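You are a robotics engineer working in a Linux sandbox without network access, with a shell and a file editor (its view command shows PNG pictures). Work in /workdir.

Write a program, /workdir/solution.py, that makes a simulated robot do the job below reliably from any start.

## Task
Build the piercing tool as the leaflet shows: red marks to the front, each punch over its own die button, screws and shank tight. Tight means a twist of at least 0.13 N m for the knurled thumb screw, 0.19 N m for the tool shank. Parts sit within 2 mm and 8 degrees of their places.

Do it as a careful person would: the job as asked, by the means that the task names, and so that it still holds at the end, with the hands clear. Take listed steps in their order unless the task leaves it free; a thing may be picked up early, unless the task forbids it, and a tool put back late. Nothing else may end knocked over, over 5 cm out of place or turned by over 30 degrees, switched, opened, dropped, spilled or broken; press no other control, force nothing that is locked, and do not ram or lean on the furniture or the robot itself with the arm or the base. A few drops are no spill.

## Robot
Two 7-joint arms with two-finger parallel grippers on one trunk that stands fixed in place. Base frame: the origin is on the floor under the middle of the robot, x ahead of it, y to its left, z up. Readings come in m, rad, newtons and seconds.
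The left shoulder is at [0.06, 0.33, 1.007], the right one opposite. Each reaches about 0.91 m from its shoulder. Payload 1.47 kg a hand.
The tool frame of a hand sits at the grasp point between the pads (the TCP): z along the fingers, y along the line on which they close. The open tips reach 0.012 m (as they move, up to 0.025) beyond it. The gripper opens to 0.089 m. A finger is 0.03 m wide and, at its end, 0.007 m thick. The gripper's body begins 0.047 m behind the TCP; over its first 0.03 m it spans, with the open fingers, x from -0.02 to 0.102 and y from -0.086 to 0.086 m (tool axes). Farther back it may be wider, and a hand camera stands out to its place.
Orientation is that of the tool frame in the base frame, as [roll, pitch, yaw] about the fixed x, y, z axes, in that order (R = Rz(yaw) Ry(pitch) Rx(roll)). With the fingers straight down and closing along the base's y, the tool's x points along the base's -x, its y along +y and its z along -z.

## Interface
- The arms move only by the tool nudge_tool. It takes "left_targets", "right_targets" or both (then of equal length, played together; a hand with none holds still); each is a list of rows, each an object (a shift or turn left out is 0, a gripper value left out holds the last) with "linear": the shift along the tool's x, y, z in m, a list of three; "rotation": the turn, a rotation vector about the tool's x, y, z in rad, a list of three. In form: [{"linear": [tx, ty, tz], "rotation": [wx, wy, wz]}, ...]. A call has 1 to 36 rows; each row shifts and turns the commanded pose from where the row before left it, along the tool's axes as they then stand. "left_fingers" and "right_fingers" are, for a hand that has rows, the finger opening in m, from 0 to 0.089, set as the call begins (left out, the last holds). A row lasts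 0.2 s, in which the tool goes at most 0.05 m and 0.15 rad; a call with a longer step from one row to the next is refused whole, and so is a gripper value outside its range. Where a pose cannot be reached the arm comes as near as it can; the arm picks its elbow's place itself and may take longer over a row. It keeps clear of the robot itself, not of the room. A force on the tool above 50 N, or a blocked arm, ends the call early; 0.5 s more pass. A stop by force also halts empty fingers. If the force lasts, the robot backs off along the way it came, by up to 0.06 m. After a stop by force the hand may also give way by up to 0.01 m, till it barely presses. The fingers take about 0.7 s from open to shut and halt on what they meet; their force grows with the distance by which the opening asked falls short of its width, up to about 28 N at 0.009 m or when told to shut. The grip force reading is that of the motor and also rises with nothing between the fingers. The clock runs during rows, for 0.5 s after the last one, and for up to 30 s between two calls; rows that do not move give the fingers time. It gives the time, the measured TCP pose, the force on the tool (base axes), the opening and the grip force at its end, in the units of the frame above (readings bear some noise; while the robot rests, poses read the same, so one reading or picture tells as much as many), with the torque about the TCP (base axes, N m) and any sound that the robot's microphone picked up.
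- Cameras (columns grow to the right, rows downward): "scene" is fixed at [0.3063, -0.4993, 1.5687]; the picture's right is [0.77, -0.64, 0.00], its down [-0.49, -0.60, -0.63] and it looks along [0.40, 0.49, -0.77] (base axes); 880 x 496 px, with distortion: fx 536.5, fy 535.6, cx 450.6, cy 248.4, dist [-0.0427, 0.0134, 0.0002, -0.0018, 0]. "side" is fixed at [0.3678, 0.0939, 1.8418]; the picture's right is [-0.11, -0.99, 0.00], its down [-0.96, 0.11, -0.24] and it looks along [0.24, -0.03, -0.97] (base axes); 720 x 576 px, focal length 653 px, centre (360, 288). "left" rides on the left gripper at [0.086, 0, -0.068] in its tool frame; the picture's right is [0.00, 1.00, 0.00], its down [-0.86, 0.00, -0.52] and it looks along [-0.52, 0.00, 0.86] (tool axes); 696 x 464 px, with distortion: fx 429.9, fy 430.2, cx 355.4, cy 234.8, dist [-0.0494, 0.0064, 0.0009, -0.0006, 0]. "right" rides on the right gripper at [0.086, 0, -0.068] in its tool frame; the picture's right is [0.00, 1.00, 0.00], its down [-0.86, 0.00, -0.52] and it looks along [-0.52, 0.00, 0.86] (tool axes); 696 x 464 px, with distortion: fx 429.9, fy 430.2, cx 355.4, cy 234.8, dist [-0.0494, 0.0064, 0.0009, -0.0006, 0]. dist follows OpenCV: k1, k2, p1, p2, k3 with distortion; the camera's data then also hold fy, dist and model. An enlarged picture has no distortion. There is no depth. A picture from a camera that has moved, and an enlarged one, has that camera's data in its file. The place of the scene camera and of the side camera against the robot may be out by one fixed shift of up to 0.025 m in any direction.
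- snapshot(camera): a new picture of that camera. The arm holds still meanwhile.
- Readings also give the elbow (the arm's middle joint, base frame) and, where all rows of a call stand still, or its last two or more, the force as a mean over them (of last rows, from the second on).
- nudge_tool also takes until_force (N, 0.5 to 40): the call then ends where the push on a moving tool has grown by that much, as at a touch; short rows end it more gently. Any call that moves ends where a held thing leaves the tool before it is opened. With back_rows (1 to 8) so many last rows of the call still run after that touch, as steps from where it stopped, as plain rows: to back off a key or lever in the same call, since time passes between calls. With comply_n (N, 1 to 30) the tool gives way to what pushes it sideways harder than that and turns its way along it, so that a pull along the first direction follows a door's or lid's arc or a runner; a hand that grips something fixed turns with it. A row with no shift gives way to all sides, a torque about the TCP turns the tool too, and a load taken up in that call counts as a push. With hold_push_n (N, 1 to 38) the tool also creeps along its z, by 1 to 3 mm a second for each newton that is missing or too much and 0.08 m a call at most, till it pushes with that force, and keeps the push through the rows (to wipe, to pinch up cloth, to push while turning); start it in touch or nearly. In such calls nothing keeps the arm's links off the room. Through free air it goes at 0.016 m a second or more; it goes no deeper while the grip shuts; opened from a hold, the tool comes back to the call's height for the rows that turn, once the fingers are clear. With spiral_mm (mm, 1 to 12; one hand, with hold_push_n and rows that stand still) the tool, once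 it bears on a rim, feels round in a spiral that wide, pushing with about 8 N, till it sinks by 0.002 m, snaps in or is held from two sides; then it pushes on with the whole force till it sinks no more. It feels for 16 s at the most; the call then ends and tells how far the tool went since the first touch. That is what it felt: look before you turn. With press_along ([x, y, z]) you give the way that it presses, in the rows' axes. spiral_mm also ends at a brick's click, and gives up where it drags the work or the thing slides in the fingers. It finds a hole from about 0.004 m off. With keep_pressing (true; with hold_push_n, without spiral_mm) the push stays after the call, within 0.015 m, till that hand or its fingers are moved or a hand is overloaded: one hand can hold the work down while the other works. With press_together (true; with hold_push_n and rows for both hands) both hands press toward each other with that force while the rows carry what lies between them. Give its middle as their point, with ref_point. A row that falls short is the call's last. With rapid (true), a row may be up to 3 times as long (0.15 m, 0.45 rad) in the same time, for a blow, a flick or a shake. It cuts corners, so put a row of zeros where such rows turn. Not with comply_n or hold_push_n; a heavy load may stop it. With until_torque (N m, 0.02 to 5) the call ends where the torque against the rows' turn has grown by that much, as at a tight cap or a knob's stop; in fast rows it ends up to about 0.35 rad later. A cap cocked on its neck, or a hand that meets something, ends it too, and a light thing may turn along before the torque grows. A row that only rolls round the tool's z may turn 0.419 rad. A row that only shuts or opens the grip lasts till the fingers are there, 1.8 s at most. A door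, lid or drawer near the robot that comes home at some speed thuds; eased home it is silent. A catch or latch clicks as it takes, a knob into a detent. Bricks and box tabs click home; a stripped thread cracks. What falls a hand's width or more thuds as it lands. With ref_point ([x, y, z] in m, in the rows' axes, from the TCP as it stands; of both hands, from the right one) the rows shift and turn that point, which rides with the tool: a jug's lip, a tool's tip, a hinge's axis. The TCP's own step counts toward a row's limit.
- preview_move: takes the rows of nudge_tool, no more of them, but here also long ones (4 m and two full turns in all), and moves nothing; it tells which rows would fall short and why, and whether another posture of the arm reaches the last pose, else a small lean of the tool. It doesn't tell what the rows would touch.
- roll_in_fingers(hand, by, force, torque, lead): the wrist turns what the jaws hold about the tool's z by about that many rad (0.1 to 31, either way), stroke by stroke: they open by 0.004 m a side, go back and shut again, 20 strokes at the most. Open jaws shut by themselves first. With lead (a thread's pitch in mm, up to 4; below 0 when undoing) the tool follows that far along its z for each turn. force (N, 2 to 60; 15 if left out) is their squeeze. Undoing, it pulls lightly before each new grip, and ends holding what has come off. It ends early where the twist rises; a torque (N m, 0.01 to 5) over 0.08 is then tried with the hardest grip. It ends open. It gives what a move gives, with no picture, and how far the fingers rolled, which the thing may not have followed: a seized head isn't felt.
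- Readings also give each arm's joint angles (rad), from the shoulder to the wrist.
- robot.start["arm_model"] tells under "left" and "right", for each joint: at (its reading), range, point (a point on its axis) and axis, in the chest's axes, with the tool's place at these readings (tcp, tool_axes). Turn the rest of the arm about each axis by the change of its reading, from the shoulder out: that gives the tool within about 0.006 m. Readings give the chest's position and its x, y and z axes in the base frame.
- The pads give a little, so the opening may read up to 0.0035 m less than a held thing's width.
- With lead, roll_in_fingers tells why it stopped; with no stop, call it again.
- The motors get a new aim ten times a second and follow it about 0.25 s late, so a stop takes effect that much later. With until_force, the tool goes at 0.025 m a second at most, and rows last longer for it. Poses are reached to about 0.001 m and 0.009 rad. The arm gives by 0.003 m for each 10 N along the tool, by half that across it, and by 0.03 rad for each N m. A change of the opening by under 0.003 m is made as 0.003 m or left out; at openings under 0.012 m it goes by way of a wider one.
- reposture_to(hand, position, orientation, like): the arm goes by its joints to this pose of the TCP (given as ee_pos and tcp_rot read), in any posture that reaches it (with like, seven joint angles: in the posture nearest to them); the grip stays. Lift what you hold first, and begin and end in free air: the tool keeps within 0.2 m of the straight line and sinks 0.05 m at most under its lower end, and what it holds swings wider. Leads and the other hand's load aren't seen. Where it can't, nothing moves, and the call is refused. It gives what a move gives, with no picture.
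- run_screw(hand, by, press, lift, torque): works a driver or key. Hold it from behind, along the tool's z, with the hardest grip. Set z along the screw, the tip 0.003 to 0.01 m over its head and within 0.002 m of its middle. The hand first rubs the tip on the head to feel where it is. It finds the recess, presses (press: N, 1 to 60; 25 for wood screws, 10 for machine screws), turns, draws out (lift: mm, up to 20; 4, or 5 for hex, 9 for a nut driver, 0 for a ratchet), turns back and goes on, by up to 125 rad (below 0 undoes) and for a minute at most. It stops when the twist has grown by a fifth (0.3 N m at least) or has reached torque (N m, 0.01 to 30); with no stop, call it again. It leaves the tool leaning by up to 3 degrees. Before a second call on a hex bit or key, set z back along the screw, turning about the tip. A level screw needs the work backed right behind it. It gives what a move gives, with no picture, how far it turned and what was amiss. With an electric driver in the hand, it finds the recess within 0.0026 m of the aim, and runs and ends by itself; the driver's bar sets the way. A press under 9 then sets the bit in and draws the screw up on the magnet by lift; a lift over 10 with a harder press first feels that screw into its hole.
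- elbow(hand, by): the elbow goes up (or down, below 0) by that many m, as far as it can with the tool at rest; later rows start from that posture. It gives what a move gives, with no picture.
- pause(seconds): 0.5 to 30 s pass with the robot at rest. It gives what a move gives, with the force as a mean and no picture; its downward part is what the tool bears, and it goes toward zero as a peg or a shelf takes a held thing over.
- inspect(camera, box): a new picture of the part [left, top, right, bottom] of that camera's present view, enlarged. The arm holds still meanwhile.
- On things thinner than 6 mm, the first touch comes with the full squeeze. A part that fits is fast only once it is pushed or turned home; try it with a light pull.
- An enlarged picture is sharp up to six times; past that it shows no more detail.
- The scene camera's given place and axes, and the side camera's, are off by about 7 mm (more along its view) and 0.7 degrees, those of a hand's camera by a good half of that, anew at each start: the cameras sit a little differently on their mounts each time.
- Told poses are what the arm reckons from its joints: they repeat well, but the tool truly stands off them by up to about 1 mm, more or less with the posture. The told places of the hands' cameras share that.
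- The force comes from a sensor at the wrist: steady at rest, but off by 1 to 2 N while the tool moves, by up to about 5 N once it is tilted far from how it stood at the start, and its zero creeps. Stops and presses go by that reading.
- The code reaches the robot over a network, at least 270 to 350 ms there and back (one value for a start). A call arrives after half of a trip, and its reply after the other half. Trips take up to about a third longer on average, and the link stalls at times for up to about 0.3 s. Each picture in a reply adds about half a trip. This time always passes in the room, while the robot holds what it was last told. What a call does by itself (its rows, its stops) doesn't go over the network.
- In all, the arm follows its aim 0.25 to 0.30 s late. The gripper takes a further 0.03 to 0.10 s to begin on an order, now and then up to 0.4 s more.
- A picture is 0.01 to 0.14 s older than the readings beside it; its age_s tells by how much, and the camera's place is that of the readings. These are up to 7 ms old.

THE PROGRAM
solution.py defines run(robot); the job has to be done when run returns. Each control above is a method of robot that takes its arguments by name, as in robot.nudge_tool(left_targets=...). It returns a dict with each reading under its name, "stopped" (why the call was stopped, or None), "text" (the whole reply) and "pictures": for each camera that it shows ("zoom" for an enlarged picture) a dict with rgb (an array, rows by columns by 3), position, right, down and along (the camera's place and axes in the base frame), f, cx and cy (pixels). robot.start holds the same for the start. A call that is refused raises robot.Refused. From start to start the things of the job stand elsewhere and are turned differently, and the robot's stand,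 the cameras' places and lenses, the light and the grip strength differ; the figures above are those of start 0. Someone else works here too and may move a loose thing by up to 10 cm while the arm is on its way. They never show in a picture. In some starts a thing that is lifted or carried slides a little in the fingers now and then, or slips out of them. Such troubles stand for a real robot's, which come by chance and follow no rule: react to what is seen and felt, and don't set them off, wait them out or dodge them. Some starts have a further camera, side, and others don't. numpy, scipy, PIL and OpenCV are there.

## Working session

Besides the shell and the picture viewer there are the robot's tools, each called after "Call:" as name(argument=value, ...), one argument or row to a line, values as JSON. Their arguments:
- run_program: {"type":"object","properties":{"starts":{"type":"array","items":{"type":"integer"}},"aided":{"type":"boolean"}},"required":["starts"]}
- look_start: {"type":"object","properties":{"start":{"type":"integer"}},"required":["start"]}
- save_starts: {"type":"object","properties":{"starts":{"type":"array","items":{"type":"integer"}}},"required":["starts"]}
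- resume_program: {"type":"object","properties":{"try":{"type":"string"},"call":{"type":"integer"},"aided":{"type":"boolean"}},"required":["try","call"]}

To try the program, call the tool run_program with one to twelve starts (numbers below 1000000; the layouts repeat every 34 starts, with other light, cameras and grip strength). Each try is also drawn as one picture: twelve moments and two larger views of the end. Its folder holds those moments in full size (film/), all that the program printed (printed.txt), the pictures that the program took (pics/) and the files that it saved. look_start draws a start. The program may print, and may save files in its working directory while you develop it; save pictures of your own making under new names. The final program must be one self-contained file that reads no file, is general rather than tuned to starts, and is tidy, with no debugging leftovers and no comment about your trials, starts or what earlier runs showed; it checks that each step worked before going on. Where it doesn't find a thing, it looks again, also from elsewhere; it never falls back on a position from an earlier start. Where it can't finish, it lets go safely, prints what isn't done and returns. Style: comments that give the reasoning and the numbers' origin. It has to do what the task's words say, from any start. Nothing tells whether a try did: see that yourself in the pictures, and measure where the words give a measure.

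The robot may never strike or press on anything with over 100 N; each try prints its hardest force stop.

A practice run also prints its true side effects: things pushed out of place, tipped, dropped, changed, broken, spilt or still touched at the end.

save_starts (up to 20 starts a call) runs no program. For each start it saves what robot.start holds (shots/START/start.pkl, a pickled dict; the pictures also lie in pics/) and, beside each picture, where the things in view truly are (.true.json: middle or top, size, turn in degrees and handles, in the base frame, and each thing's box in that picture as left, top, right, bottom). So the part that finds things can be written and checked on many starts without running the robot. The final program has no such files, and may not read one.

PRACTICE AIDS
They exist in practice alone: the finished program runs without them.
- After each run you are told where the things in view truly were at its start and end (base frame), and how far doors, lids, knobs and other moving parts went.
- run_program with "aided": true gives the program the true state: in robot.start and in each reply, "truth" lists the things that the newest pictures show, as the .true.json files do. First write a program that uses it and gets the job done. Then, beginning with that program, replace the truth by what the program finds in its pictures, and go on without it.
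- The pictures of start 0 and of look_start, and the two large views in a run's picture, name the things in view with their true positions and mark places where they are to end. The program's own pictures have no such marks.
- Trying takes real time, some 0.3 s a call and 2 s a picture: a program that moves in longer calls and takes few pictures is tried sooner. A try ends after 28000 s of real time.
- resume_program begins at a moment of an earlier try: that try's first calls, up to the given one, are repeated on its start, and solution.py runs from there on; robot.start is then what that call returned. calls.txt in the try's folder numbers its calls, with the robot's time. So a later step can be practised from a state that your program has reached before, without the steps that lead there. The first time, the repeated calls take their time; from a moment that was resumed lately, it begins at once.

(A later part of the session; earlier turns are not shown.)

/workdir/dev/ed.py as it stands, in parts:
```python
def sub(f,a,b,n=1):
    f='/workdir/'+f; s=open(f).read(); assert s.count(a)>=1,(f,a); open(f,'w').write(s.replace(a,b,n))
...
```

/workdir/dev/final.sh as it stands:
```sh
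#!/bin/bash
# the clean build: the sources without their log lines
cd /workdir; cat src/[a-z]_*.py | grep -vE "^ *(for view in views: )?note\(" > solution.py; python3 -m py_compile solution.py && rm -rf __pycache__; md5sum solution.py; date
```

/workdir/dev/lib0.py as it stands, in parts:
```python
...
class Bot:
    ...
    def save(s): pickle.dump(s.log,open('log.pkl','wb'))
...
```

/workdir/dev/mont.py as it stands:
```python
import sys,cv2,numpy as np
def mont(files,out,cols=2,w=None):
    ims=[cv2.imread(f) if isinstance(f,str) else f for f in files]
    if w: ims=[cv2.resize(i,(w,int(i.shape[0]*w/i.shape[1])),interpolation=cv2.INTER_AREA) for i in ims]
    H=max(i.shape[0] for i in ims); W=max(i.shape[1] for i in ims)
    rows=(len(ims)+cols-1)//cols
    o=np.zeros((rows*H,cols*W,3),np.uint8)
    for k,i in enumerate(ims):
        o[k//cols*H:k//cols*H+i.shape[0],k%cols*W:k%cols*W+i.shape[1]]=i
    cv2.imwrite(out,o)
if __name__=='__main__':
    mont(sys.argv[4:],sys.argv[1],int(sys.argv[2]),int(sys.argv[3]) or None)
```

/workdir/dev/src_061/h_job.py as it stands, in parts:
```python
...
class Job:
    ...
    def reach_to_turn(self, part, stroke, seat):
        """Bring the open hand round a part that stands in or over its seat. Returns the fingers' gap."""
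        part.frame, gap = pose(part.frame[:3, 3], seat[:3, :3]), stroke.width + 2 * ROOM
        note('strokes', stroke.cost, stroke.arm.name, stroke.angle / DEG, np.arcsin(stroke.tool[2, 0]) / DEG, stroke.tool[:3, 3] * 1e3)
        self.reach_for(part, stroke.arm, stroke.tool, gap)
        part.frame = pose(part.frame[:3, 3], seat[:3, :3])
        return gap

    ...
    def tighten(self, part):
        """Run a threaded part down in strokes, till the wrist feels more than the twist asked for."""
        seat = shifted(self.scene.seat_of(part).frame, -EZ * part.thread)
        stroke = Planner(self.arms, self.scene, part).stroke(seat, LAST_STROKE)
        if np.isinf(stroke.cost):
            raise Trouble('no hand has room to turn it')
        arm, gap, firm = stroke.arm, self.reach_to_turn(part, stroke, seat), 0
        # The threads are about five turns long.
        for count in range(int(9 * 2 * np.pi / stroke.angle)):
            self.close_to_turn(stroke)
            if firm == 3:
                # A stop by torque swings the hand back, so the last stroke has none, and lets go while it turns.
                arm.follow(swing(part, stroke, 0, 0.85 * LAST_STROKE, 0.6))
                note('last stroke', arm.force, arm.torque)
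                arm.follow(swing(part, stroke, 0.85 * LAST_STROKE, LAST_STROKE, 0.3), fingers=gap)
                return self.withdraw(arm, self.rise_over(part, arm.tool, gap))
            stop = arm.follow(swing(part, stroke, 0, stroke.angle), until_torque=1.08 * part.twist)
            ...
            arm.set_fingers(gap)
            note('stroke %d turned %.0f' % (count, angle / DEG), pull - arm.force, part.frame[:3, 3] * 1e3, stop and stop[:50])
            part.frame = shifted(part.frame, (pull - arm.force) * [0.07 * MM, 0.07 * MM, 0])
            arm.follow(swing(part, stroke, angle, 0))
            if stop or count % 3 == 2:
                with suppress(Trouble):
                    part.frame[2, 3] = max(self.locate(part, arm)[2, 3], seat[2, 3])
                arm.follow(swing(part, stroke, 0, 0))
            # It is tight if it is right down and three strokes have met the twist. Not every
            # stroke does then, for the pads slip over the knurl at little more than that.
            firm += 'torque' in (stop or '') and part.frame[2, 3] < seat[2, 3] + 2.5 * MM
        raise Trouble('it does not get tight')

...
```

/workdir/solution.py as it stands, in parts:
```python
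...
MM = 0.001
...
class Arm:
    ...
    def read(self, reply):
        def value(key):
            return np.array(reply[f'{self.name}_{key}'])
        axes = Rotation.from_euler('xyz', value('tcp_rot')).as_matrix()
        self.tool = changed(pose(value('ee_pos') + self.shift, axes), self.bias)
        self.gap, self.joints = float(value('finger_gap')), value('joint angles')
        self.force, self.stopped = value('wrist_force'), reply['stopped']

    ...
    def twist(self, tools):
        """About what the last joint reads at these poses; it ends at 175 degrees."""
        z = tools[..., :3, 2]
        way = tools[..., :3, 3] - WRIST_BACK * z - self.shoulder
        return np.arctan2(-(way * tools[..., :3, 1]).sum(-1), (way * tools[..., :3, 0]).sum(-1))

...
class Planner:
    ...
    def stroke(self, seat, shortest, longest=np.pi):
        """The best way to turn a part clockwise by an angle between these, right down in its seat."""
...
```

```bash
cd /workdir; cp dev/final_061.py solution.py; R=$(ls -d runs/062*); grep -E "TROUBLE|strokes|stroke |last stroke" $R/log.txt | cut -c1-150 | head -90
```

```text
131 TROUBLE die plate it has moved in the fingers
296 strokes 12.472133878941289 left 70.0 14.999999999999995 [-1.09 -2.98 71.02]
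306 stroke 0 turned 70 [ 3.9 -1.1 -0.2] [729.8   60.68 761.57] None
310 stroke 1 turned 70 [-0.3  0.   0. ] [730.07  60.61 761.57] None
314 stroke 2 turned 70 [ 3.8 -0.9  1. ] [730.05  60.61 761.57] None
320 stroke 3 turned 70 [-1.1  0.1 -0.3] [730.32  60.54 761.66] None
324 stroke 4 turned 70 [-1.7 -1.8 -0.1] [730.24  60.55 761.66] None
328 stroke 5 turned 70 [-0.4  0.2 -0.1] [730.12  60.42 761.66] None
334 stroke 6 turned 70 [-1.7 -1.8  0.2] [730.09  60.44 761.32] None
338 stroke 7 turned 70 [-0.6  0.  -0.1] [729.98  60.31 761.32] None
342 stroke 8 turned 70 [0.  0.1 0. ] [729.93  60.31 761.32] None
348 stroke 9 turned 70 [0.3 0.9 0. ] [729.93  60.32 760.66] None
352 stroke 10 turned 70 [-0.1  0.7  0. ] [729.95  60.38 760.66] None
356 stroke 11 turned 70 [ 3.7 -1.3  0. ] [729.95  60.43 760.66] None
362 stroke 12 turned 70 [-0.4 -0.2  2.3] [730.21  60.34 760.12] None
366 stroke 13 turned 70 [ 0.3 -0.4  0. ] [730.18  60.33 760.12] None
370 stroke 14 turned 70 [-1.3 -2.   2.5] [730.2   60.3  760.12] None
376 stroke 15 turned 70 [ 0.2  0.1 -0.3] [730.11  60.16 759.14] None
380 stroke 16 turned 70 [-0.1  0.2 -0.1] [730.12  60.16 759.14] None
384 stroke 17 turned 70 [-1.7 -1.9  0. ] [730.12  60.18 759.14] None
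390 stroke 18 turned 70 [-0.1  0.2  0. ] [730.    60.05 758.62] None
394 stroke 19 turned 70 [ 4.8 -1.1  1.2] [729.99  60.06 758.62] None
398 stroke 20 turned 70 [-1.  -2.  -0.2] [730.33  59.98 758.62] None
404 stroke 21 turned 70 [0.2 0.6 0.2] [730.26  59.84 758.73] None
408 stroke 22 turned 70 [-0.3 -0.2  2.4] [730.27  59.88 758.73] None
412 stroke 23 turned 70 [-0.2  0.4  0.1] [730.25  59.87 758.73] None
418 stroke 24 turned 70 [-1.1  0.8  2.3] [730.23  59.9  758.24] None
422 stroke 25 turned 62 [ 0.2 -0.3  0.1] [730.16  59.95 758.24] stopped in row 10 (left hand): the torque grew by 
428 stroke 26 turned 2 [0.5 0.4 0.1] [730.17  59.93 757.83] stopped in row 3 (left hand): the torque grew by t
434 stroke 27 turned 18 [2.1 0.7 0. ] [730.21  59.96 756.66] stopped in row 5 (left hand): the torque grew by t
439 last stroke [-0.3 -0.1  0.2] [-0.02  0.08  0.08]
463 strokes 7.015241716217181 left 119.99999999999999 29.999999999999996 [ 2.2  -6.05 69.14]
473 stroke 0 turned 120 [ 0.1 -2.7 -0.1] [692.47  -0.89 761.47] None
477 stroke 1 turned 120 [-0.3 -0.4  2.4] [692.47  -1.08 761.47] None
481 stroke 2 turned 120 [-0.1 -2.4  2.4] [692.45  -1.1  761.47] None
487 stroke 3 turned 120 [-0.2  0.1  0.1] [692.45  -1.27 760.62] None
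491 stroke 4 turned 120 [-1.  -2.1 -0.1] [692.43  -1.27 760.62] None
495 stroke 5 turned 120 [ 0.5 -0.2  0. ] [692.36  -1.41 760.62] None
501 stroke 6 turned 120 [ 0.3 -1.8  2.5] [692.4   -1.43 759.7 ] None
505 stroke 7 turned 120 [0.3 0.5 0. ] [692.42  -1.55 759.7 ] None
509 stroke 8 turned 120 [ 0.1  0.5 -0.1] [692.44  -1.52 759.7 ] None
515 stroke 9 turned 120 [ 0.2  1.2 -0.1] [692.45  -1.48 759.  ] None
519 stroke 10 turned 120 [0.3 0.5 2. ] [692.46  -1.4  759.  ] None
523 stroke 11 turned 120 [-0.5 -1.5  0.4] [692.48  -1.36 759.  ] None
529 stroke 12 turned 120 [-0.1  0.3 -0.1] [692.45  -1.47 758.17] None
533 stroke 13 turned 120 [-2.6  2.3  0. ] [692.44  -1.45 758.17] None
537 stroke 14 turned 118 [ 0.7 -1.2  1. ] [692.26  -1.29 758.17] stopped in row 18 (left hand): the torque grew by 
543 stroke 15 turned 120 [-0.7  2.7  0.2] [692.31  -1.37 757.05] None
547 stroke 16 turned 1 [-0.7  1.3  0.3] [692.26  -1.18 757.05] stopped in row 2 (left hand): the torque grew by t
553 stroke 17 turned 0 [-0.5 -0.2  0.1] [692.21  -1.09 756.6 ] stopped in row 2 (left hand): the torque grew by t
558 last stroke [-0.5 -0.2  0.4] [0.08 0.07 0.27]
682 strokes 25.14758031413987 left 29.999999999999996 14.999999999999998 [ 4.66  3.91 74.72]
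751 strokes 5.696549990005069 left 130.0 25.0 [ 6.76 -8.06 40.9 ]
761 stroke 0 turned 130 [ 3.8 -2.8  0. ] [711.1   30.15 851.72] None
765 stroke 1 turned 130 [ 2.3 -2.   0.1] [711.37  29.95 851.72] None
769 stroke 2 turned 130 [ 0.8 -1.8  2.1] [711.53  29.81 851.72] None
775 stroke 3 turned 130 [-0.4 -2.1 -0.1] [711.59  29.69 850.  ] None
779 stroke 4 turned 130 [0.6 0.2 2.5] [711.56  29.54 850.  ] None
783 stroke 5 turned 130 [1.1 0.1 2.2] [711.6   29.56 850.  ] None
789 stroke 6 turned 130 [-0.6  0.7  0.2] [711.68  29.56 847.99] None
793 stroke 7 turned 130 [ 0.7 -0.7  0.1] [711.64  29.61 847.99] None
797 stroke 8 turned 130 [-0.3  0.2  0.1] [711.68  29.56 847.99] None
803 stroke 9 turned 130 [-2.4  1.3 -0.1] [711.66  29.58 846.41] None
807 stroke 10 turned 130 [ 0.   0.4 -0.2] [711.5   29.67 846.41] None
811 stroke 11 turned 27 [-2.8  1.6  1.7] [711.5   29.7  846.41] stopped in row 6 (left hand): the torque grew by t
817 stroke 12 turned 3 [-0.9  1.9  0.3] [711.3   29.81 845.6 ] stopped in row 3 (left hand): the torque grew by t
823 stroke 13 turned 7 [-0.3  1.2  0.7] [711.24  29.94 845.6 ] stopped in row 4 (left hand): the torque grew by t
828 last stroke [-2.5  0.5  2.9] [0.22 0.05 0.27]
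```

```bash
cd /workdir; python3 - <<'EOF'
L=[l.split() for l in open('runs/061_start17/calls.txt')]
out=[];p=0
for l in L:
    n,t,k=int(l[0]),float(l[1]),l[3]
    if 300<=n<=640: out.append(('\n%d:I'%n) if k in('inspect','snapshot') else '%.1f'%(t-p))
    p=t
print(' '.join(out))
EOF
```

```text
300:I 6.2 1.3 2.3 
304:I 5.8 4.2 
307:I 1.7 2.2 
310:I 2.2 1.3 3.3 1.3 3.3 1.3 3.3 1.3 3.3 1.3 3.3 1.3 3.3 
324:I 2.0 1.4 3.2 1.3 3.4 1.3 3.3 1.2 3.3 1.4 3.3 1.3 3.3 
338:I 1.4 1.5 3.3 1.7 3.3 1.3 3.3 1.4 3.3 1.3 3.3 2.1 3.2 
352:I 1.4 1.3 3.3 1.2 3.3 1.4 3.3 1.4 3.2 1.3 3.4 1.2 3.3 
366:I 1.3 1.3 3.3 1.3 3.3 1.3 3.3 1.3 3.3 1.3 3.3 1.3 3.3 
380:I 1.3 1.3 3.3 1.3 3.3 1.5 3.3 1.3 3.3 1.3 3.3 1.7 3.3 
394:I 1.4 1.3 4.2 2.0 3.4 1.4 3.3 1.3 3.3 1.3 3.3 1.3 3.3 
408:I 2.1 1.4 3.3 1.3 3.3 1.3 3.3 1.3 3.2 1.3 3.4 1.3 3.3 
422:I 1.4 1.2 3.4 1.2 3.3 1.3 3.0 1.3 3.2 
432:I 1.4 1.3 1.3 1.4 1.3 
438:I 2.2 1.3 1.7 1.3 1.9 
444:I 1.6 1.4 2.0 1.3 1.9 
450:I 1.3 1.3 1.7 1.3 1.9 
456:I 1.3 1.3 1.3 1.3 1.3 
462:I 1.3 1.3 1.2 1.3 1.3 
468:I 1.3 1.3 1.7 1.3 1.9 
474:I 1.3 1.3 2.0 1.2 1.9 
480:I 1.3 1.3 1.3 1.3 1.3 
486:I 1.4 1.5 1.8 1.3 2.0 
492:I 1.3 1.4 1.1 1.3 1.4 
498:I 1.5 1.3 1.3 1.3 1.3 
504:I 1.3 1.3 1.1 1.4 1.4 
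510:I 1.3 1.5 1.8 1.3 2.1 
516:I 1.3 1.3 2.1 1.3 1.9 
522:I 1.4 1.3 1.1 1.3 1.3 
528:I 1.4 1.3 1.2 1.3 1.3 
534:I 1.3 1.3 1.3 1.3 1.3 
540:I 1.4 1.5 1.1 1.3 1.3 
546:I 1.4 1.3 2.2 1.3 2.0 
552:I 1.3 1.4 2.1 2.4 
557:I 
558:I 3.0 
560:I 2.6 
562:I 2.6 
564:I 5.4 
566:I 1.9 2.0 
569:I 2.2 1.3 1.2 1.4 1.3 
575:I 1.4 1.3 1.2 1.3 1.3 
581:I 1.3 1.3 1.2 1.3 1.3 
587:I 1.3 1.3 3.1 2.1 1.9 4.5 3.6 
595:I 1.9 2.0 
598:I 2.4 1.3 2.3 1.1 1.4 2.1 2.1 
606:I 
607:I 3.2 
609:I 2.6 
611:I 2.5 
613:I 5.9 
615:I 2.0 1.3 
618:I 2.4 1.3 2.1 1.4 4.3 
624:I 4.4 1.2 1.6 1.5 
629:I 6.4 1.4 2.1 
633:I 4.7 4.4 
636:I 1.9 1.9 
639:I 2.3
```

```bash
cd /workdir; R=runs/061_start17; ls $R/pics | grep -v json | awk -F_ '$1+0>=300 && $1+0<=600' | head -3; ls $R/pics | grep -vc json; ls $R/pics | grep -v json | sed -n 95,135p | tr '\n' ' '
```

```text
301_zoom.png
307_left.png
311_left.png
200
396_zoom.png 410_zoom.png 425_zoom.png 440_zoom.png 455_zoom.png 469_zoom.png 480_zoom.png 486_zoom.png 492_zoom.png 498_zoom.png 504_zoom.png 510_zoom.png 516_zoom.png 523_zoom.png 529_zoom.png 535_zoom.png 541_zoom.png 547_zoom.png 553_zoom.png 560_zoom.png 566_zoom.png 572_zoom.png 578_zoom.png 584_zoom.png 590_zoom.png 596_zoom.png 602_zoom.png 608_left.png 609_zoom.png 611_zoom.png 613_zoom.png 615_zoom.png 617_zoom.png 620_zoom.png 626_zoom.png 632_zoom.png 638_zoom.png 647_zoom.png 650_zoom.png 658_right.png 659_zoom.png 
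```

```bash
cd /workdir; R=runs/061_start17/pics; python3 - <<'EOF'
from PIL import Image
R='/workdir/runs/061_start17/pics/'
n=['353','410','455','480','535','602','620','638']
import glob
fs=sorted(glob.glob(R+'*_zoom.png'))
pick=[min(fs,key=lambda f:abs(int(f.split('/')[-1][:3])-int(k))) for k in n]
print([p.split('/')[-1] for p in pick])
W=Image.new('RGB',(4*400,2*267))
for i,p in enumerate(pick): W.paste(Image.open(p).resize((400,267)),((i%4)*400,(i//4)*267))
W.save('/tmp/m.png')
EOF
```

```text
['351_zoom.png', '410_zoom.png', '455_zoom.png', '480_zoom.png', '535_zoom.png', '602_zoom.png', '620_zoom.png', '638_zoom.png']
```

View /tmp/m.png

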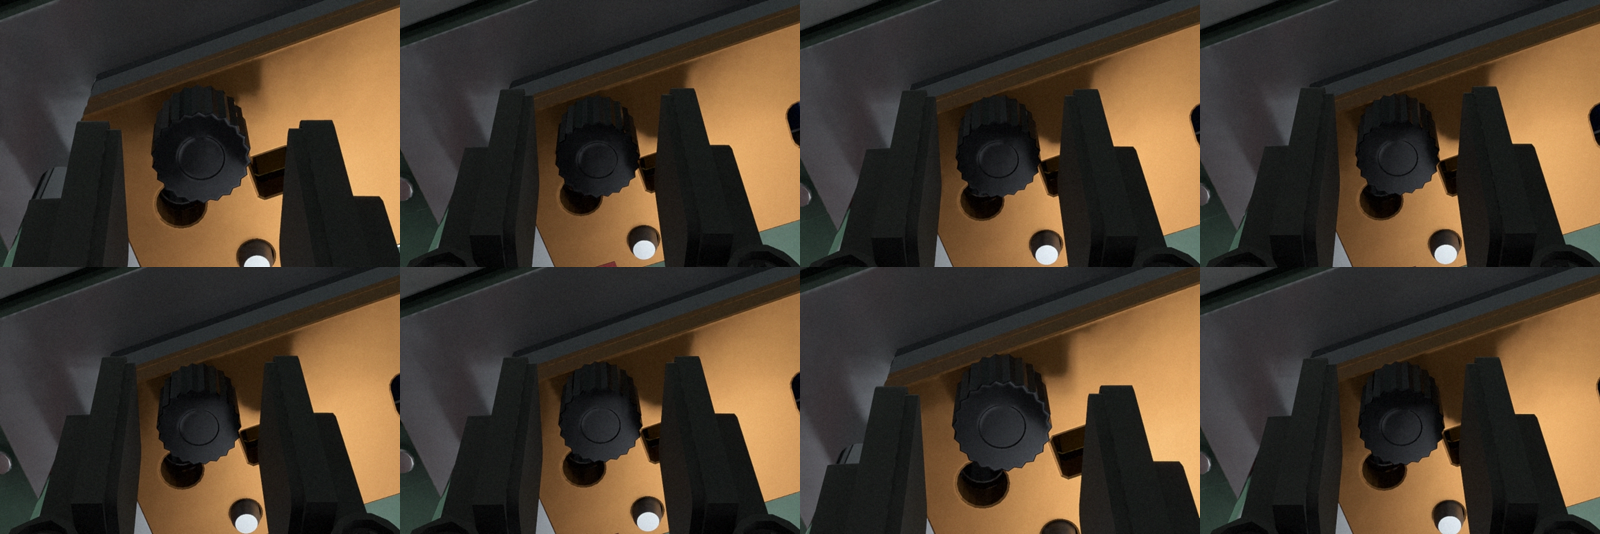

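```bash
cd /workdir; python3 - <<'EOF'
exec(open('dev/ed.py').read())
sub('src/h_job.py',"""        arm, gap, firm = stroke.arm, self.reach_to_turn(part, stroke, seat), 0
        # The threads are about five turns long.
""","""        arm, gap, turned, firm = stroke.arm, self.reach_to_turn(part, stroke, seat), 0, 0
        # The threads are four to five turns long.
""")
sub('src/h_job.py',"""            # It is tight if it is right down and three strokes have met the twist. Not every
            # stroke does then, for the pads slip over the knurl at little more than that.
            firm += 'torque' in (stop or '') and part.frame[2, 3] < seat[2, 3] + 2.5 * MM
""","""            # A black head shows its height poorly, so having run most of the thread also tells that it is down.
            turned += angle
            down = part.frame[2, 3] < seat[2, 3] + 2.5 * MM or turned > 3.7 * 2 * np.pi
            # It is tight once three strokes have met the twist there. Not every stroke
            # does, for the pads slip over the knurl at little more than that.
            firm += down and 'torque' in (stop or '')
""")
EOF
dev/final.sh; python3 dev/lint.py; cp -r src dev/src_063; cp solution.py dev/final_063.py; grep -n "def tighten" -A42 solution.py
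```

```text
b570706c659499d2b5023a2c52607ea4  solution.py
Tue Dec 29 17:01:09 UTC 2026
undefined []
2325:    def tighten(self, part):
2326-        """Run a threaded part down in strokes, till the wrist feels more than the twist asked for."""
2327-        seat = shifted(self.scene.seat_of(part).frame, -EZ * part.thread)
2328-        stroke = Planner(self.arms, self.scene, part).stroke(seat, LAST_STROKE)
2329-        if np.isinf(stroke.cost):
2330-            raise Trouble('no hand has room to turn it')
2331-        arm, gap, turned, firm = stroke.arm, self.reach_to_turn(part, stroke, seat), 0, 0
2332-        # The threads are four to five turns long.
2333-        for count in range(int(9 * 2 * np.pi / stroke.angle)):
2334-            self.close_to_turn(stroke)
2335-            if firm == 3:
2336-                # A stop by torque swings the hand back, so the last stroke has none, and lets go while it turns.
2337-                arm.follow(swing(part, stroke, 0, 0.85 * LAST_STROKE, 0.6))
2338-                arm.follow(swing(part, stroke, 0.85 * LAST_STROKE, LAST_STROKE, 0.3), fingers=gap)
2339-                return self.withdraw(arm, self.rise_over(part, arm.tool, gap))
2340-            stop = arm.follow(swing(part, stroke, 0, stroke.angle), until_torque=1.08 * part.twist)
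2341-            angle = np.pi / 2 - wrap(yaw_of(arm.tool @ inverse(seat @ stroke.tool)) + np.pi / 2)
2342-            # The pull that ends on letting go shows where the axis truly is: the arm gives 0.15 mm for each newton.
2343-            pull = arm.force
2344-            arm.set_fingers(gap)
2345-            part.frame = shifted(part.frame, (pull - arm.force) * [0.07 * MM, 0.07 * MM, 0])
2346-            arm.follow(swing(part, stroke, angle, 0))
2347-            if stop or count % 3 == 2:
2348-                with suppress(Trouble):
2349-                    part.frame[2, 3] = max(self.locate(part, arm)[2, 3], seat[2, 3])
2350-                arm.follow(swing(part, stroke, 0, 0))
2351-            # A black head shows its height poorly, so having run most of the thread also tells that it is down.
2352-            turned += angle
2353-            down = part.frame[2, 3] < seat[2, 3] + 2.5 * MM or turned > 3.7 * 2 * np.pi
2354-            # It is tight once three strokes have met the twist there. Not every stroke
2355-            # does, for the pads slip over the knurl at little more than that.
2356-            firm += down and 'torque' in (stop or '')
2357-        raise Trouble('it does not get tight')
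2358-
2359-    # ---- the whole
2360-
2361-    def plan(self, part, regrip=False):
2362-        held = self.held and Grip(inverse(self.in_hand), self.arm.load, np.zeros(ROUND))
2363-        return Planner(self.arms, self.scene, part, held).next_move(regrip)
2364-
2365-    def advance(self, part):
2366-        """Make the next move with a part."""
2367-        if not part.seated:
```

Call:
run_program(
  starts=[19,20,21],
)

```text
start 19: the program ran to its end; ended at 2116 s after 993 calls; force stops 0; side effects: none; picture: runs/063_start19/film.png
truly, at the start (base frame, m): packing plate middle [0.588, 0.274, 0.761], turned -92.0 degrees; die plate middle [0.712, 0.263, 0.764], turned 97.0 degrees; stripper plate middle [0.829, -0.018, 0.746], turned 103.0 degrees; punch holder middle [0.842, 0.216, 0.775], turned 91.0 degrees; backing plate middle [0.564, 0.009, 0.762], turned -115.0 degrees; round die button middle [0.584, -0.271, 0.77], turned -77.0 degrees; round punch middle [0.641, -0.258, 0.772], turned -77.0 degrees; square die button middle [0.595, -0.32, 0.77], turned -77.0 degrees; square punch middle [0.652, -0.306, 0.772], turned -77.0 degrees; oblong die button middle [0.607, -0.369, 0.77], turned -77.0 degrees; oblong punch middle [0.664, -0.355, 0.772], turned -77.0 degrees; triangular die button middle [0.618, -0.417, 0.77], turned -77.0 degrees; triangular punch middle [0.676, -0.404, 0.772], turned -77.0 degrees; dowel pin middle [0.694, -0.245, 0.769], turned -77.0 degrees; die spring middle [0.753, -0.231, 0.792], turned -77.0 degrees; dowel pin middle [0.706, -0.294, 0.769], turned -77.0 degrees
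truly, at the end (base frame, m): packing plate middle [0.711, -0.07, 0.765], turned -90.0 degrees; die plate middle [0.711, -0.07, 0.774], turned -90.0 degrees; stripper plate middle [0.712, -0.069, 0.787], turned -90.0 degrees; punch holder middle [0.711, -0.07, 0.835], turned -90.0 degrees; backing plate middle [0.711, -0.07, 0.842], turned -90.0 degrees; round die button middle [0.713, -0.027, 0.774], turned -89.0 degrees; round punch middle [0.712, -0.027, 0.812], turned -87.0 degrees; square die button middle [0.712, -0.05, 0.774], turned -91.0 degrees; square punch middle [0.712, -0.05, 0.812], turned -90.0 degrees; oblong die button middle [0.712, -0.09, 0.774], turned -88.0 degrees; oblong punch middle [0.711, -0.09, 0.812], turned -90.0 degrees; triangular die button middle [0.712, -0.112, 0.774], turned -88.0 degrees; triangular punch middle [0.711, -0.113, 0.812], turned -91.0 degrees; dowel pin middle [0.692, -0.039, 0.774], turned -89.0 degrees; die spring middle [0.712, 0.008, 0.79], turned -92.0 degrees; dowel pin middle [0.731, -0.118, 0.774], turned -86.0 degrees
stripper plate: it is not where it was
The piercing tool is built.

start 20: the program ran to its end; ended at 307 s after 121 calls; force stops 0; side effects: die packing is still touched; picture: runs/063_start20/film.png
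truly, at the start (base frame, m): packing plate middle [0.569, 0.393, 0.761], turned -94.0 degrees; die plate middle [0.654, 0.386, 0.764], turned -94.0 degrees; stripper plate middle [0.74, 0.38, 0.764], turned -94.0 degrees; punch holder middle [0.909, 0.359, 0.767], turned -1.0 degrees; backing plate middle [0.571, -0.015, 0.762], turned -53.0 degrees; round die button middle [0.577, -0.211, 0.77], turned -91.0 degrees; round punch middle [0.636, -0.212, 0.772], turned -91.0 degrees; square die button middle [0.576, -0.261, 0.77], turned -91.0 degrees; square punch middle [0.635, -0.262, 0.772], turned -91.0 degrees; oblong die button middle [0.576, -0.311, 0.77], turned -91.0 degrees; oblong punch middle [0.635, -0.312, 0.772], turned -91.0 degrees; triangular die button middle [0.575, -0.361, 0.77], turned -91.0 degrees; triangular punch middle [0.634, -0.362, 0.772], turned -91.0 degrees; dowel pin middle [0.691, -0.213, 0.769], turned -91.0 degrees; die spring middle [0.751, -0.213, 0.792], turned -91.0 degrees; dowel pin middle [0.69, -0.263, 0.769], turned -91.0 degrees
truly, at the end (base frame, m): packing plate middle [0.414, 0.328, 1.015], turned -180.0 degrees; die plate middle [0.654, 0.386, 0.764], turned -94.0 degrees; stripper plate middle [0.74, 0.38, 0.764], turned -94.0 degrees; punch holder middle [0.909, 0.36, 0.767], turned -1.0 degrees; backing plate middle [0.571, -0.015, 0.762], turned -53.0 degrees; round die button middle [0.577, -0.211, 0.77], turned -91.0 degrees; round punch middle [0.636, -0.212, 0.772], turned -91.0 degrees; square die button middle [0.576, -0.261, 0.77], turned -91.0 degrees; square punch middle [0.635, -0.262, 0.772], turned -91.0 degrees; oblong die button middle [0.576, -0.311, 0.77], turned -91.0 degrees; oblong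 punch middle [0.635, -0.312, 0.772], turned -91.0 degrees; triangular die button middle [0.575, -0.361, 0.77], turned -91.0 degrees; triangular punch middle [0.634, -0.362, 0.772], turned -91.0 degrees; dowel pin middle [0.692, 0.061, 0.773], turned -89.0 degrees; die spring middle [0.751, -0.213, 0.792], turned -91.0 degrees; dowel pin middle [0.73, -0.019, 0.774], turned -142.0 degrees
packing plate: it slipped out of the fingers
packing plate: it has moved in the fingers
packing plate: no hand can get at it
packing plate: no hand can get at it
packing plate: no hand can get at it
packing plate: no hand can get at it
packing plate: no hand can get at it
packing plate: no hand can get at it
Not done: packing plate, die plate, round die button, square die button, oblong die button, triangular die button, stripper plate, left thumb screw, right thumb screw, left die spring, right die spring, punch holder, round punch, square punch, oblong punch, triangular punch, backing plate, tool shank

start 21: the program ran to its end; ended at 1881 s after 853 calls; force stops 0; side effects: none; picture: runs/063_start21/film.png
truly, at the start (base frame, m): packing plate middle [0.57, 0.39, 0.761], turned -101.0 degrees; die plate middle [0.682, 0.198, 0.753], turned 102.0 degrees; stripper plate middle [0.732, 0.443, 0.757], turned -79.0 degrees; punch holder middle [0.917, 0.364, 0.768], turned -173.0 degrees; backing plate middle [0.574, 0.02, 0.762], turned -62.0 degrees; round die button middle [0.54, -0.195, 0.77], turned -82.0 degrees; round punch middle [0.598, -0.187, 0.772], turned -82.0 degrees; square die button middle [0.547, -0.245, 0.77], turned -82.0 degrees; square punch middle [0.606, -0.236, 0.772], turned -82.0 degrees; oblong die button middle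 [0.554, -0.294, 0.77], turned -82.0 degrees; oblong punch middle [0.613, -0.286, 0.772], turned -82.0 degrees; triangular die button middle [0.561, -0.344, 0.77], turned -82.0 degrees; triangular punch middle [0.62, -0.335, 0.772], turned -82.0 degrees; dowel pin middle [0.653, -0.179, 0.769], turned -82.0 degrees; die spring middle [0.712, -0.17, 0.792], turned -82.0 degrees; dowel pin middle [0.66, -0.228, 0.769], turned -82.0 degrees
truly, at the end (base frame, m): packing plate middle [0.711, 0.03, 0.765], turned -90.0 degrees; die plate middle [0.711, 0.03, 0.774], turned -90.0 degrees; stripper plate middle [0.711, 0.03, 0.787], turned -90.0 degrees; punch holder middle [0.711, 0.03, 0.835], turned -90.0 degrees; backing plate middle [0.711, 0.03, 0.842], turned -90.0 degrees; round die button middle [0.713, 0.073, 0.774], turned -89.0 degrees; round punch middle [0.711, 0.073, 0.812], turned -86.0 degrees; square die button middle [0.712, 0.049, 0.774], turned -90.0 degrees; square punch middle [0.711, 0.05, 0.812], turned -91.0 degrees; oblong die button middle [0.712, 0.009, 0.774], turned -93.0 degrees; oblong punch middle [0.711, 0.01, 0.812], turned -86.0 degrees; triangular die button middle [0.712, -0.013, 0.774], turned -89.0 degrees; triangular punch middle [0.711, -0.013, 0.812], turned -90.0 degrees; dowel pin middle [0.692, 0.061, 0.773], turned -89.0 degrees; die spring middle [0.711, 0.108, 0.79], turned -108.0 degrees; dowel pin middle [0.73, -0.019, 0.774], turned -90.0 degrees
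The piercing tool is built.
```

View /workdir/runs/063_start20/film.png

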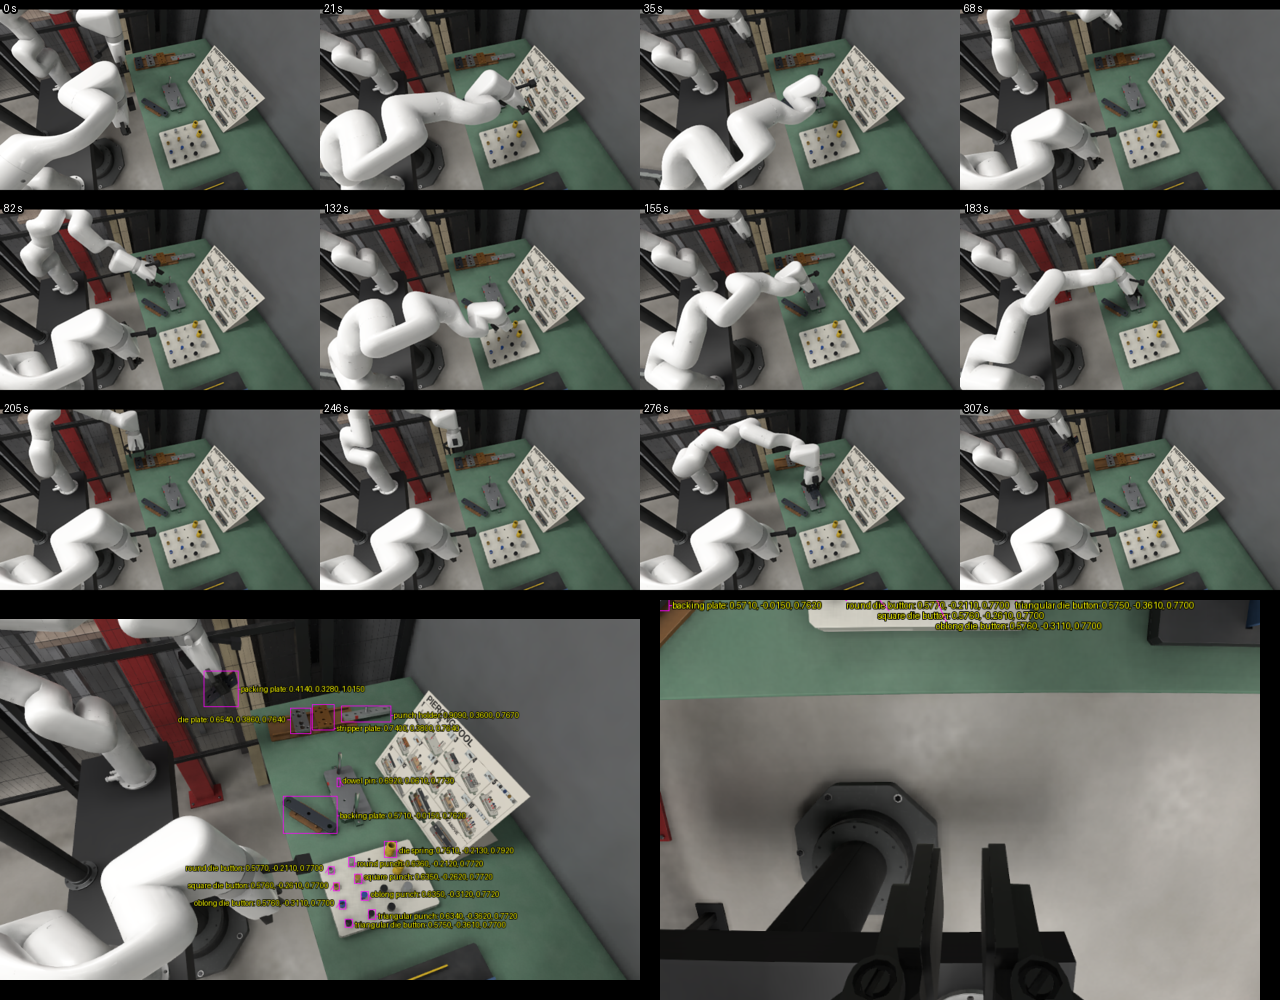

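```bash
cd /workdir; R=runs/063_start20; sed -n 70,121p $R/calls.txt | tr '\n' ';'; echo; ls $R/pics | grep -v json | tail -22 | tr '\n' ' '
```

```text
70 189.5 s nudge_tool;71 190.8 s nudge_tool;72 193.7 s nudge_tool;73 194.1 s inspect;74 196.2 s elbow;75 200.5 s nudge_tool;76 204.9 s nudge_tool;77 205.2 s inspect;78 206.8 s nudge_tool;79 208.9 s nudge_tool;80 209.3 s inspect;81 211.5 s nudge_tool;82 213.3 s nudge_tool;83 215.2 s nudge_tool;84 216.3 s nudge_tool;85 217.6 s nudge_tool;86 219.8 s nudge_tool;87 224.3 s nudge_tool;88 224.7 s snapshot;89 231.1 s inspect;90 233.8 s nudge_tool;91 234.1 s inspect;92 236.5 s nudge_tool;93 236.9 s inspect;94 239.3 s nudge_tool;95 239.7 s inspect;96 246.5 s nudge_tool;97 246.9 s inspect;98 248.4 s nudge_tool;99 250.5 s nudge_tool;100 250.8 s inspect;101 253.1 s nudge_tool;102 254.9 s nudge_tool;103 257.0 s nudge_tool;104 261.6 s nudge_tool;105 265.5 s reposture_to;106 270.4 s nudge_tool;107 270.8 s snapshot;108 275.6 s nudge_tool;109 276.9 s nudge_tool;110 278.3 s nudge_tool;111 279.9 s nudge_tool;112 281.4 s nudge_tool;113 282.9 s nudge_tool;114 283.2 s snapshot;115 285.6 s nudge_tool;116 288.2 s nudge_tool;117 290.8 s nudge_tool;118 293.6 s nudge_tool;119 296.1 s nudge_tool;120 298.8 s nudge_tool;121 306.9 s nudge_tool;
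049_left.png 053_zoom.png 057_zoom.png 063_zoom.png 066_zoom.png 071_zoom.png 074_zoom.png 077_zoom.png 083_zoom.png 087_zoom.png 092_zoom.png 097_zoom.png 100_zoom.png 109_left.png 110_zoom.png 113_zoom.png 115_zoom.png 117_zoom.png 120_zoom.png 123_zoom.png 131_left.png 139_left.png 
```

```bash
cd /workdir; python3 - <<'EOF'
from PIL import Image, ImageDraw
R='/workdir/runs/063_start20/pics/'
n=['097_zoom','100_zoom','109_left','115_zoom','120_zoom','123_zoom','131_left','139_left']
W=Image.new('RGB',(3*560,3*373))
for i,p in enumerate(n):
    im=Image.open(R+p+'.png').convert('RGB').resize((560,373)); ImageDraw.Draw(im).text((5,5),p,fill=(255,255,0)); W.paste(im,((i%3)*560,(i//3)*373))
W.save('/tmp/m.png')
EOF
```

```text
(no output)
```

View /tmp/m.png

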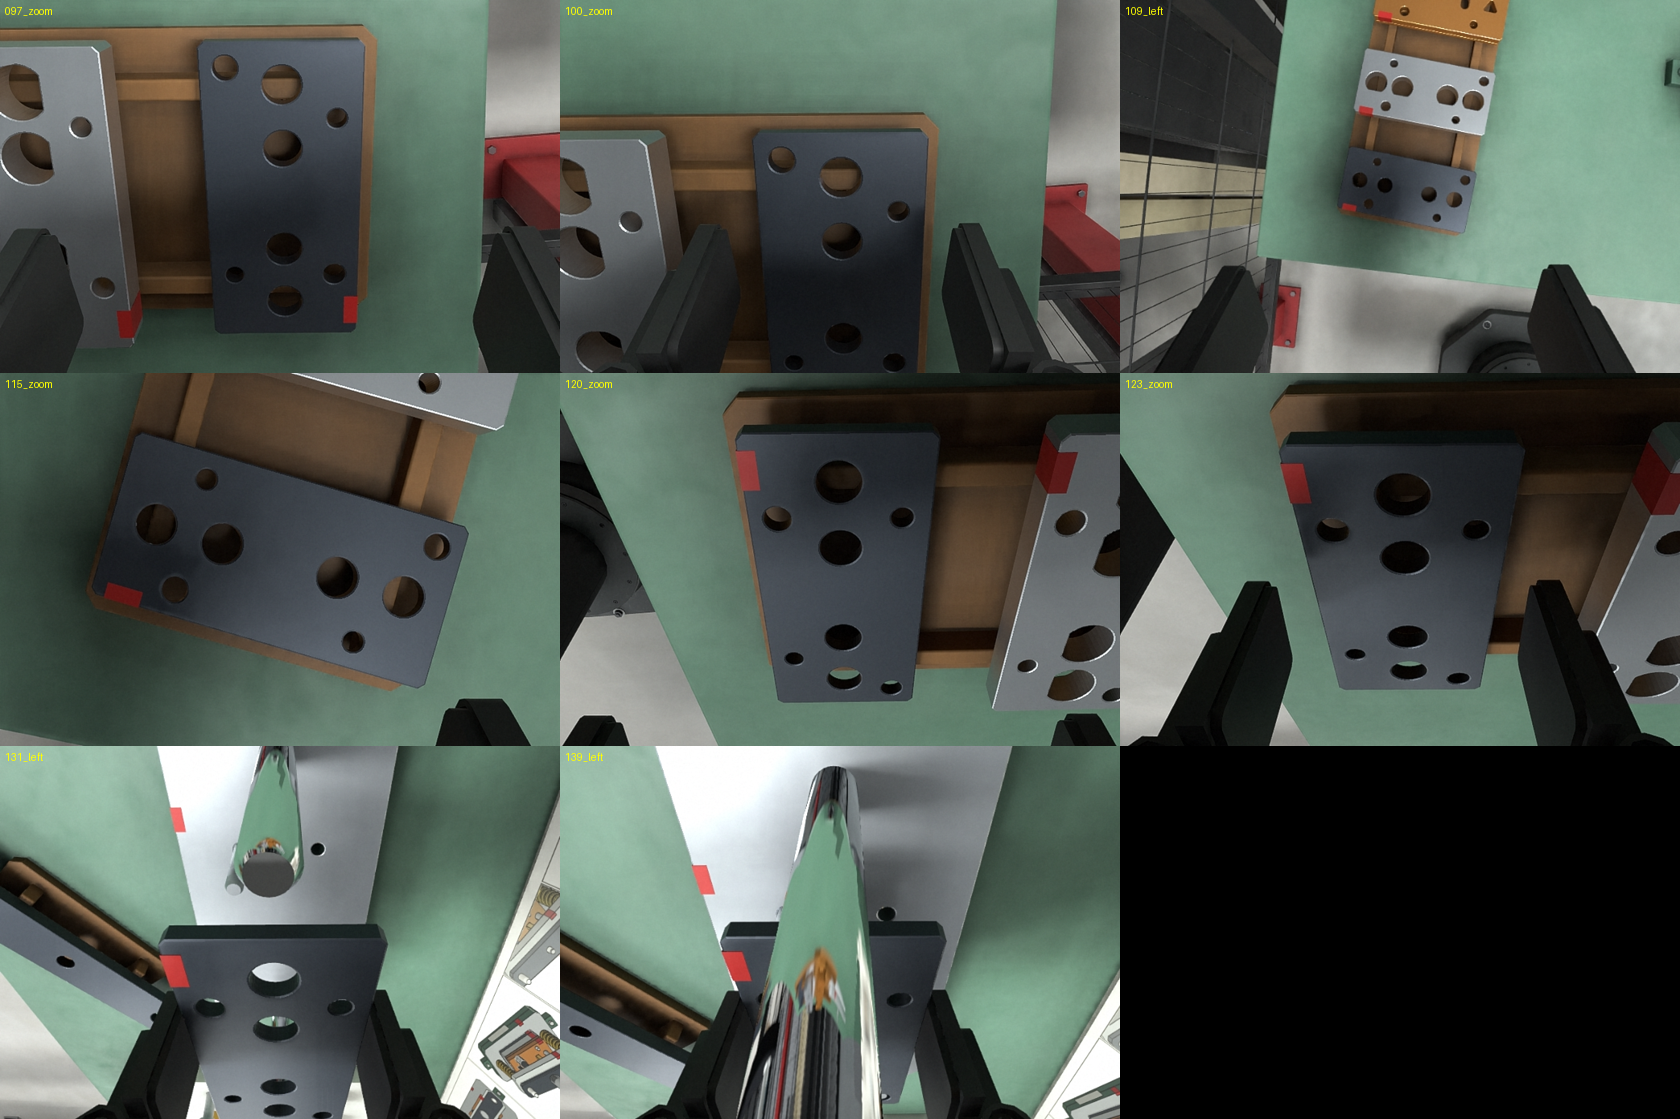

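```bash
cd /workdir; cat dev/common.py | head -40; cat runs/063_start20/pics/139_left.json; echo; cat runs/063_start20/pics/131_left.json; ls shots | tr '\n' ' '
```

```text
import sys,glob,pickle,json,os,time
src=''.join(open(f).read() for f in sorted(glob.glob('/workdir/src/[a-z]_*.py')))
exec(compile(src,'solution_src','exec'))
sys.path.insert(0,'/workdir/dev')
from mont import mont
np.set_printoptions(precision=3,suppress=True,linewidth=160)
def campose(p):
    u,_,vt=np.linalg.svd(np.stack([p['right'],p['down'],p['along']],1)); return pose(p['position'],u@vt)
def draw(view,items,scale=1):
    im=view.rgb[...,::-1].astype(np.uint8).copy()
    if scale!=1: im=cv2.resize(im,None,fx=scale,fy=scale,interpolation=cv2.INTER_CUBIC)
    for it in items:
        shape,frame=it[:2]; hid=it[2] if len(it)>2 else ()
        pts,ac,f,w,_=measure_edges(view,shape,frame,0.4*MM,list(hid)+(view.fingers if shape is not PADS else []))
        if len(pts)==0: continue
        for p,ww in zip(view.project(pts),w):
            q=((p+0.5)*scale-0.5)*16
            cv2.circle(im,(int(q[0]),int(q[1])),14,(0,int(255*min(1,ww*2)),int(255*max(0,1-ww*2))),-1,cv2.LINE_AA,4)
    return im
def loadpics(run):
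    out=[]
    for f in sorted(glob.glob(run+'/pics/*.png')):
        p=json.load(open(f[:-4]+'.json')); p['rgb']=cv2.imread(f)[...,::-1].copy(); p['file']=os.path.basename(f); out.append(p)
    return out
def asview(d):
    v=View.__new__(View); v.__dict__.update(d); return v
def rectify(v,frame,xr,yr,ppm=4,grid=10,gamma=1):
    xs=np.arange(xr[0],xr[1],1/ppm); ys=np.arange(yr[1],yr[0],-1/ppm)
    X,Y=np.meshgrid(xs,ys); P=carry(frame,np.stack([X,Y,0*X],-1)*MM)
    im=(255*(sample(v.rgb,v.project(P))/255)**gamma)[...,::-1].astype(np.uint8).copy(); o=im.copy()
    for x in range(int(np.ceil(xr[0]/grid))*grid,int(xr[1]),grid):
        u=int((x-xr[0])*ppm); cv2.line(o,(u,0),(u,9999),(0,255,255) if x else (0,0,255),1)
    for y in range(int(np.ceil(yr[0]/grid))*grid,int(yr[1]),grid):
        u=int((yr[1]-y)*ppm); cv2.line(o,(0,u),(9999,u),(0,255,255) if y else (0,0,255),1)
    im=cv2.addWeighted(im,0.78,o,0.22,0)
    for x in range(int(np.ceil(xr[0]/grid/2))*grid*2,int(xr[1]),2*grid): cv2.putText(im,str(x),(int((x-xr[0])*ppm),12),0,0.4,(0,0,255),1)
    for y in range(int(np.ceil(yr[0]/grid/2))*grid*2,int(yr[1]),2*grid): cv2.putText(im,str(y),(0,int((yr[1]-y)*ppm)),0,0.4,(0,0,255),1)
    return im
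def loadlog(run):
    log,truth=pickle.load(open(run+'/log.pkl','rb')); out=[]; mounts={}
{"position": [0.7108, 0.1427, 0.8705], "right": [1.0, 0.0002, 0.0004], "down": [-0.0002, -0.7528, 0.6583], "along": [0.0004, -0.6583, -0.7528], "f": 429.9, "cx": 355.4, "cy": 234.8, "fy": 430.2, "dist": [-0.0494, 0.0064, 0.0009, -0.0006, 0], "model": "radial", "age_s": 0.021}
{"position": [0.7108, 0.1428, 0.9221], "right": [1.0, -0.0031, 0.0005], "down": [-0.0026, -0.75, 0.6613], "along": [-0.0017, -0.6613, -0.75], "f": 429.9, "cx": 355.4, "cy": 234.8, "fy": 430.2, "dist": [-0.0494, 0.0064, 0.0009, -0.0006, 0], "model": "radial", "age_s": 0.043}0 1 10 11 12 13 14 15 16 2 3 4 5 6 7 8 9 
```

Call:
save_starts(
  starts=[17,18,19,20,21],
)

```text
shots/17: start.pkl, pics/000_scene.true.json, pics/000_right.true.json, pics/000_left.true.json, pics/000_side.true.json
shots/18: start.pkl, pics/000_scene.true.json, pics/000_right.true.json, pics/000_left.true.json, pics/000_side.true.json
shots/19: start.pkl, pics/000_scene.true.json, pics/000_right.true.json, pics/000_left.true.json, pics/000_side.true.json
shots/20: start.pkl, pics/000_scene.true.json, pics/000_right.true.json, pics/000_left.true.json, pics/000_side.true.json
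shots/21: start.pkl, pics/000_scene.true.json, pics/000_right.true.json, pics/000_left.true.json, pics/000_side.true.json
```

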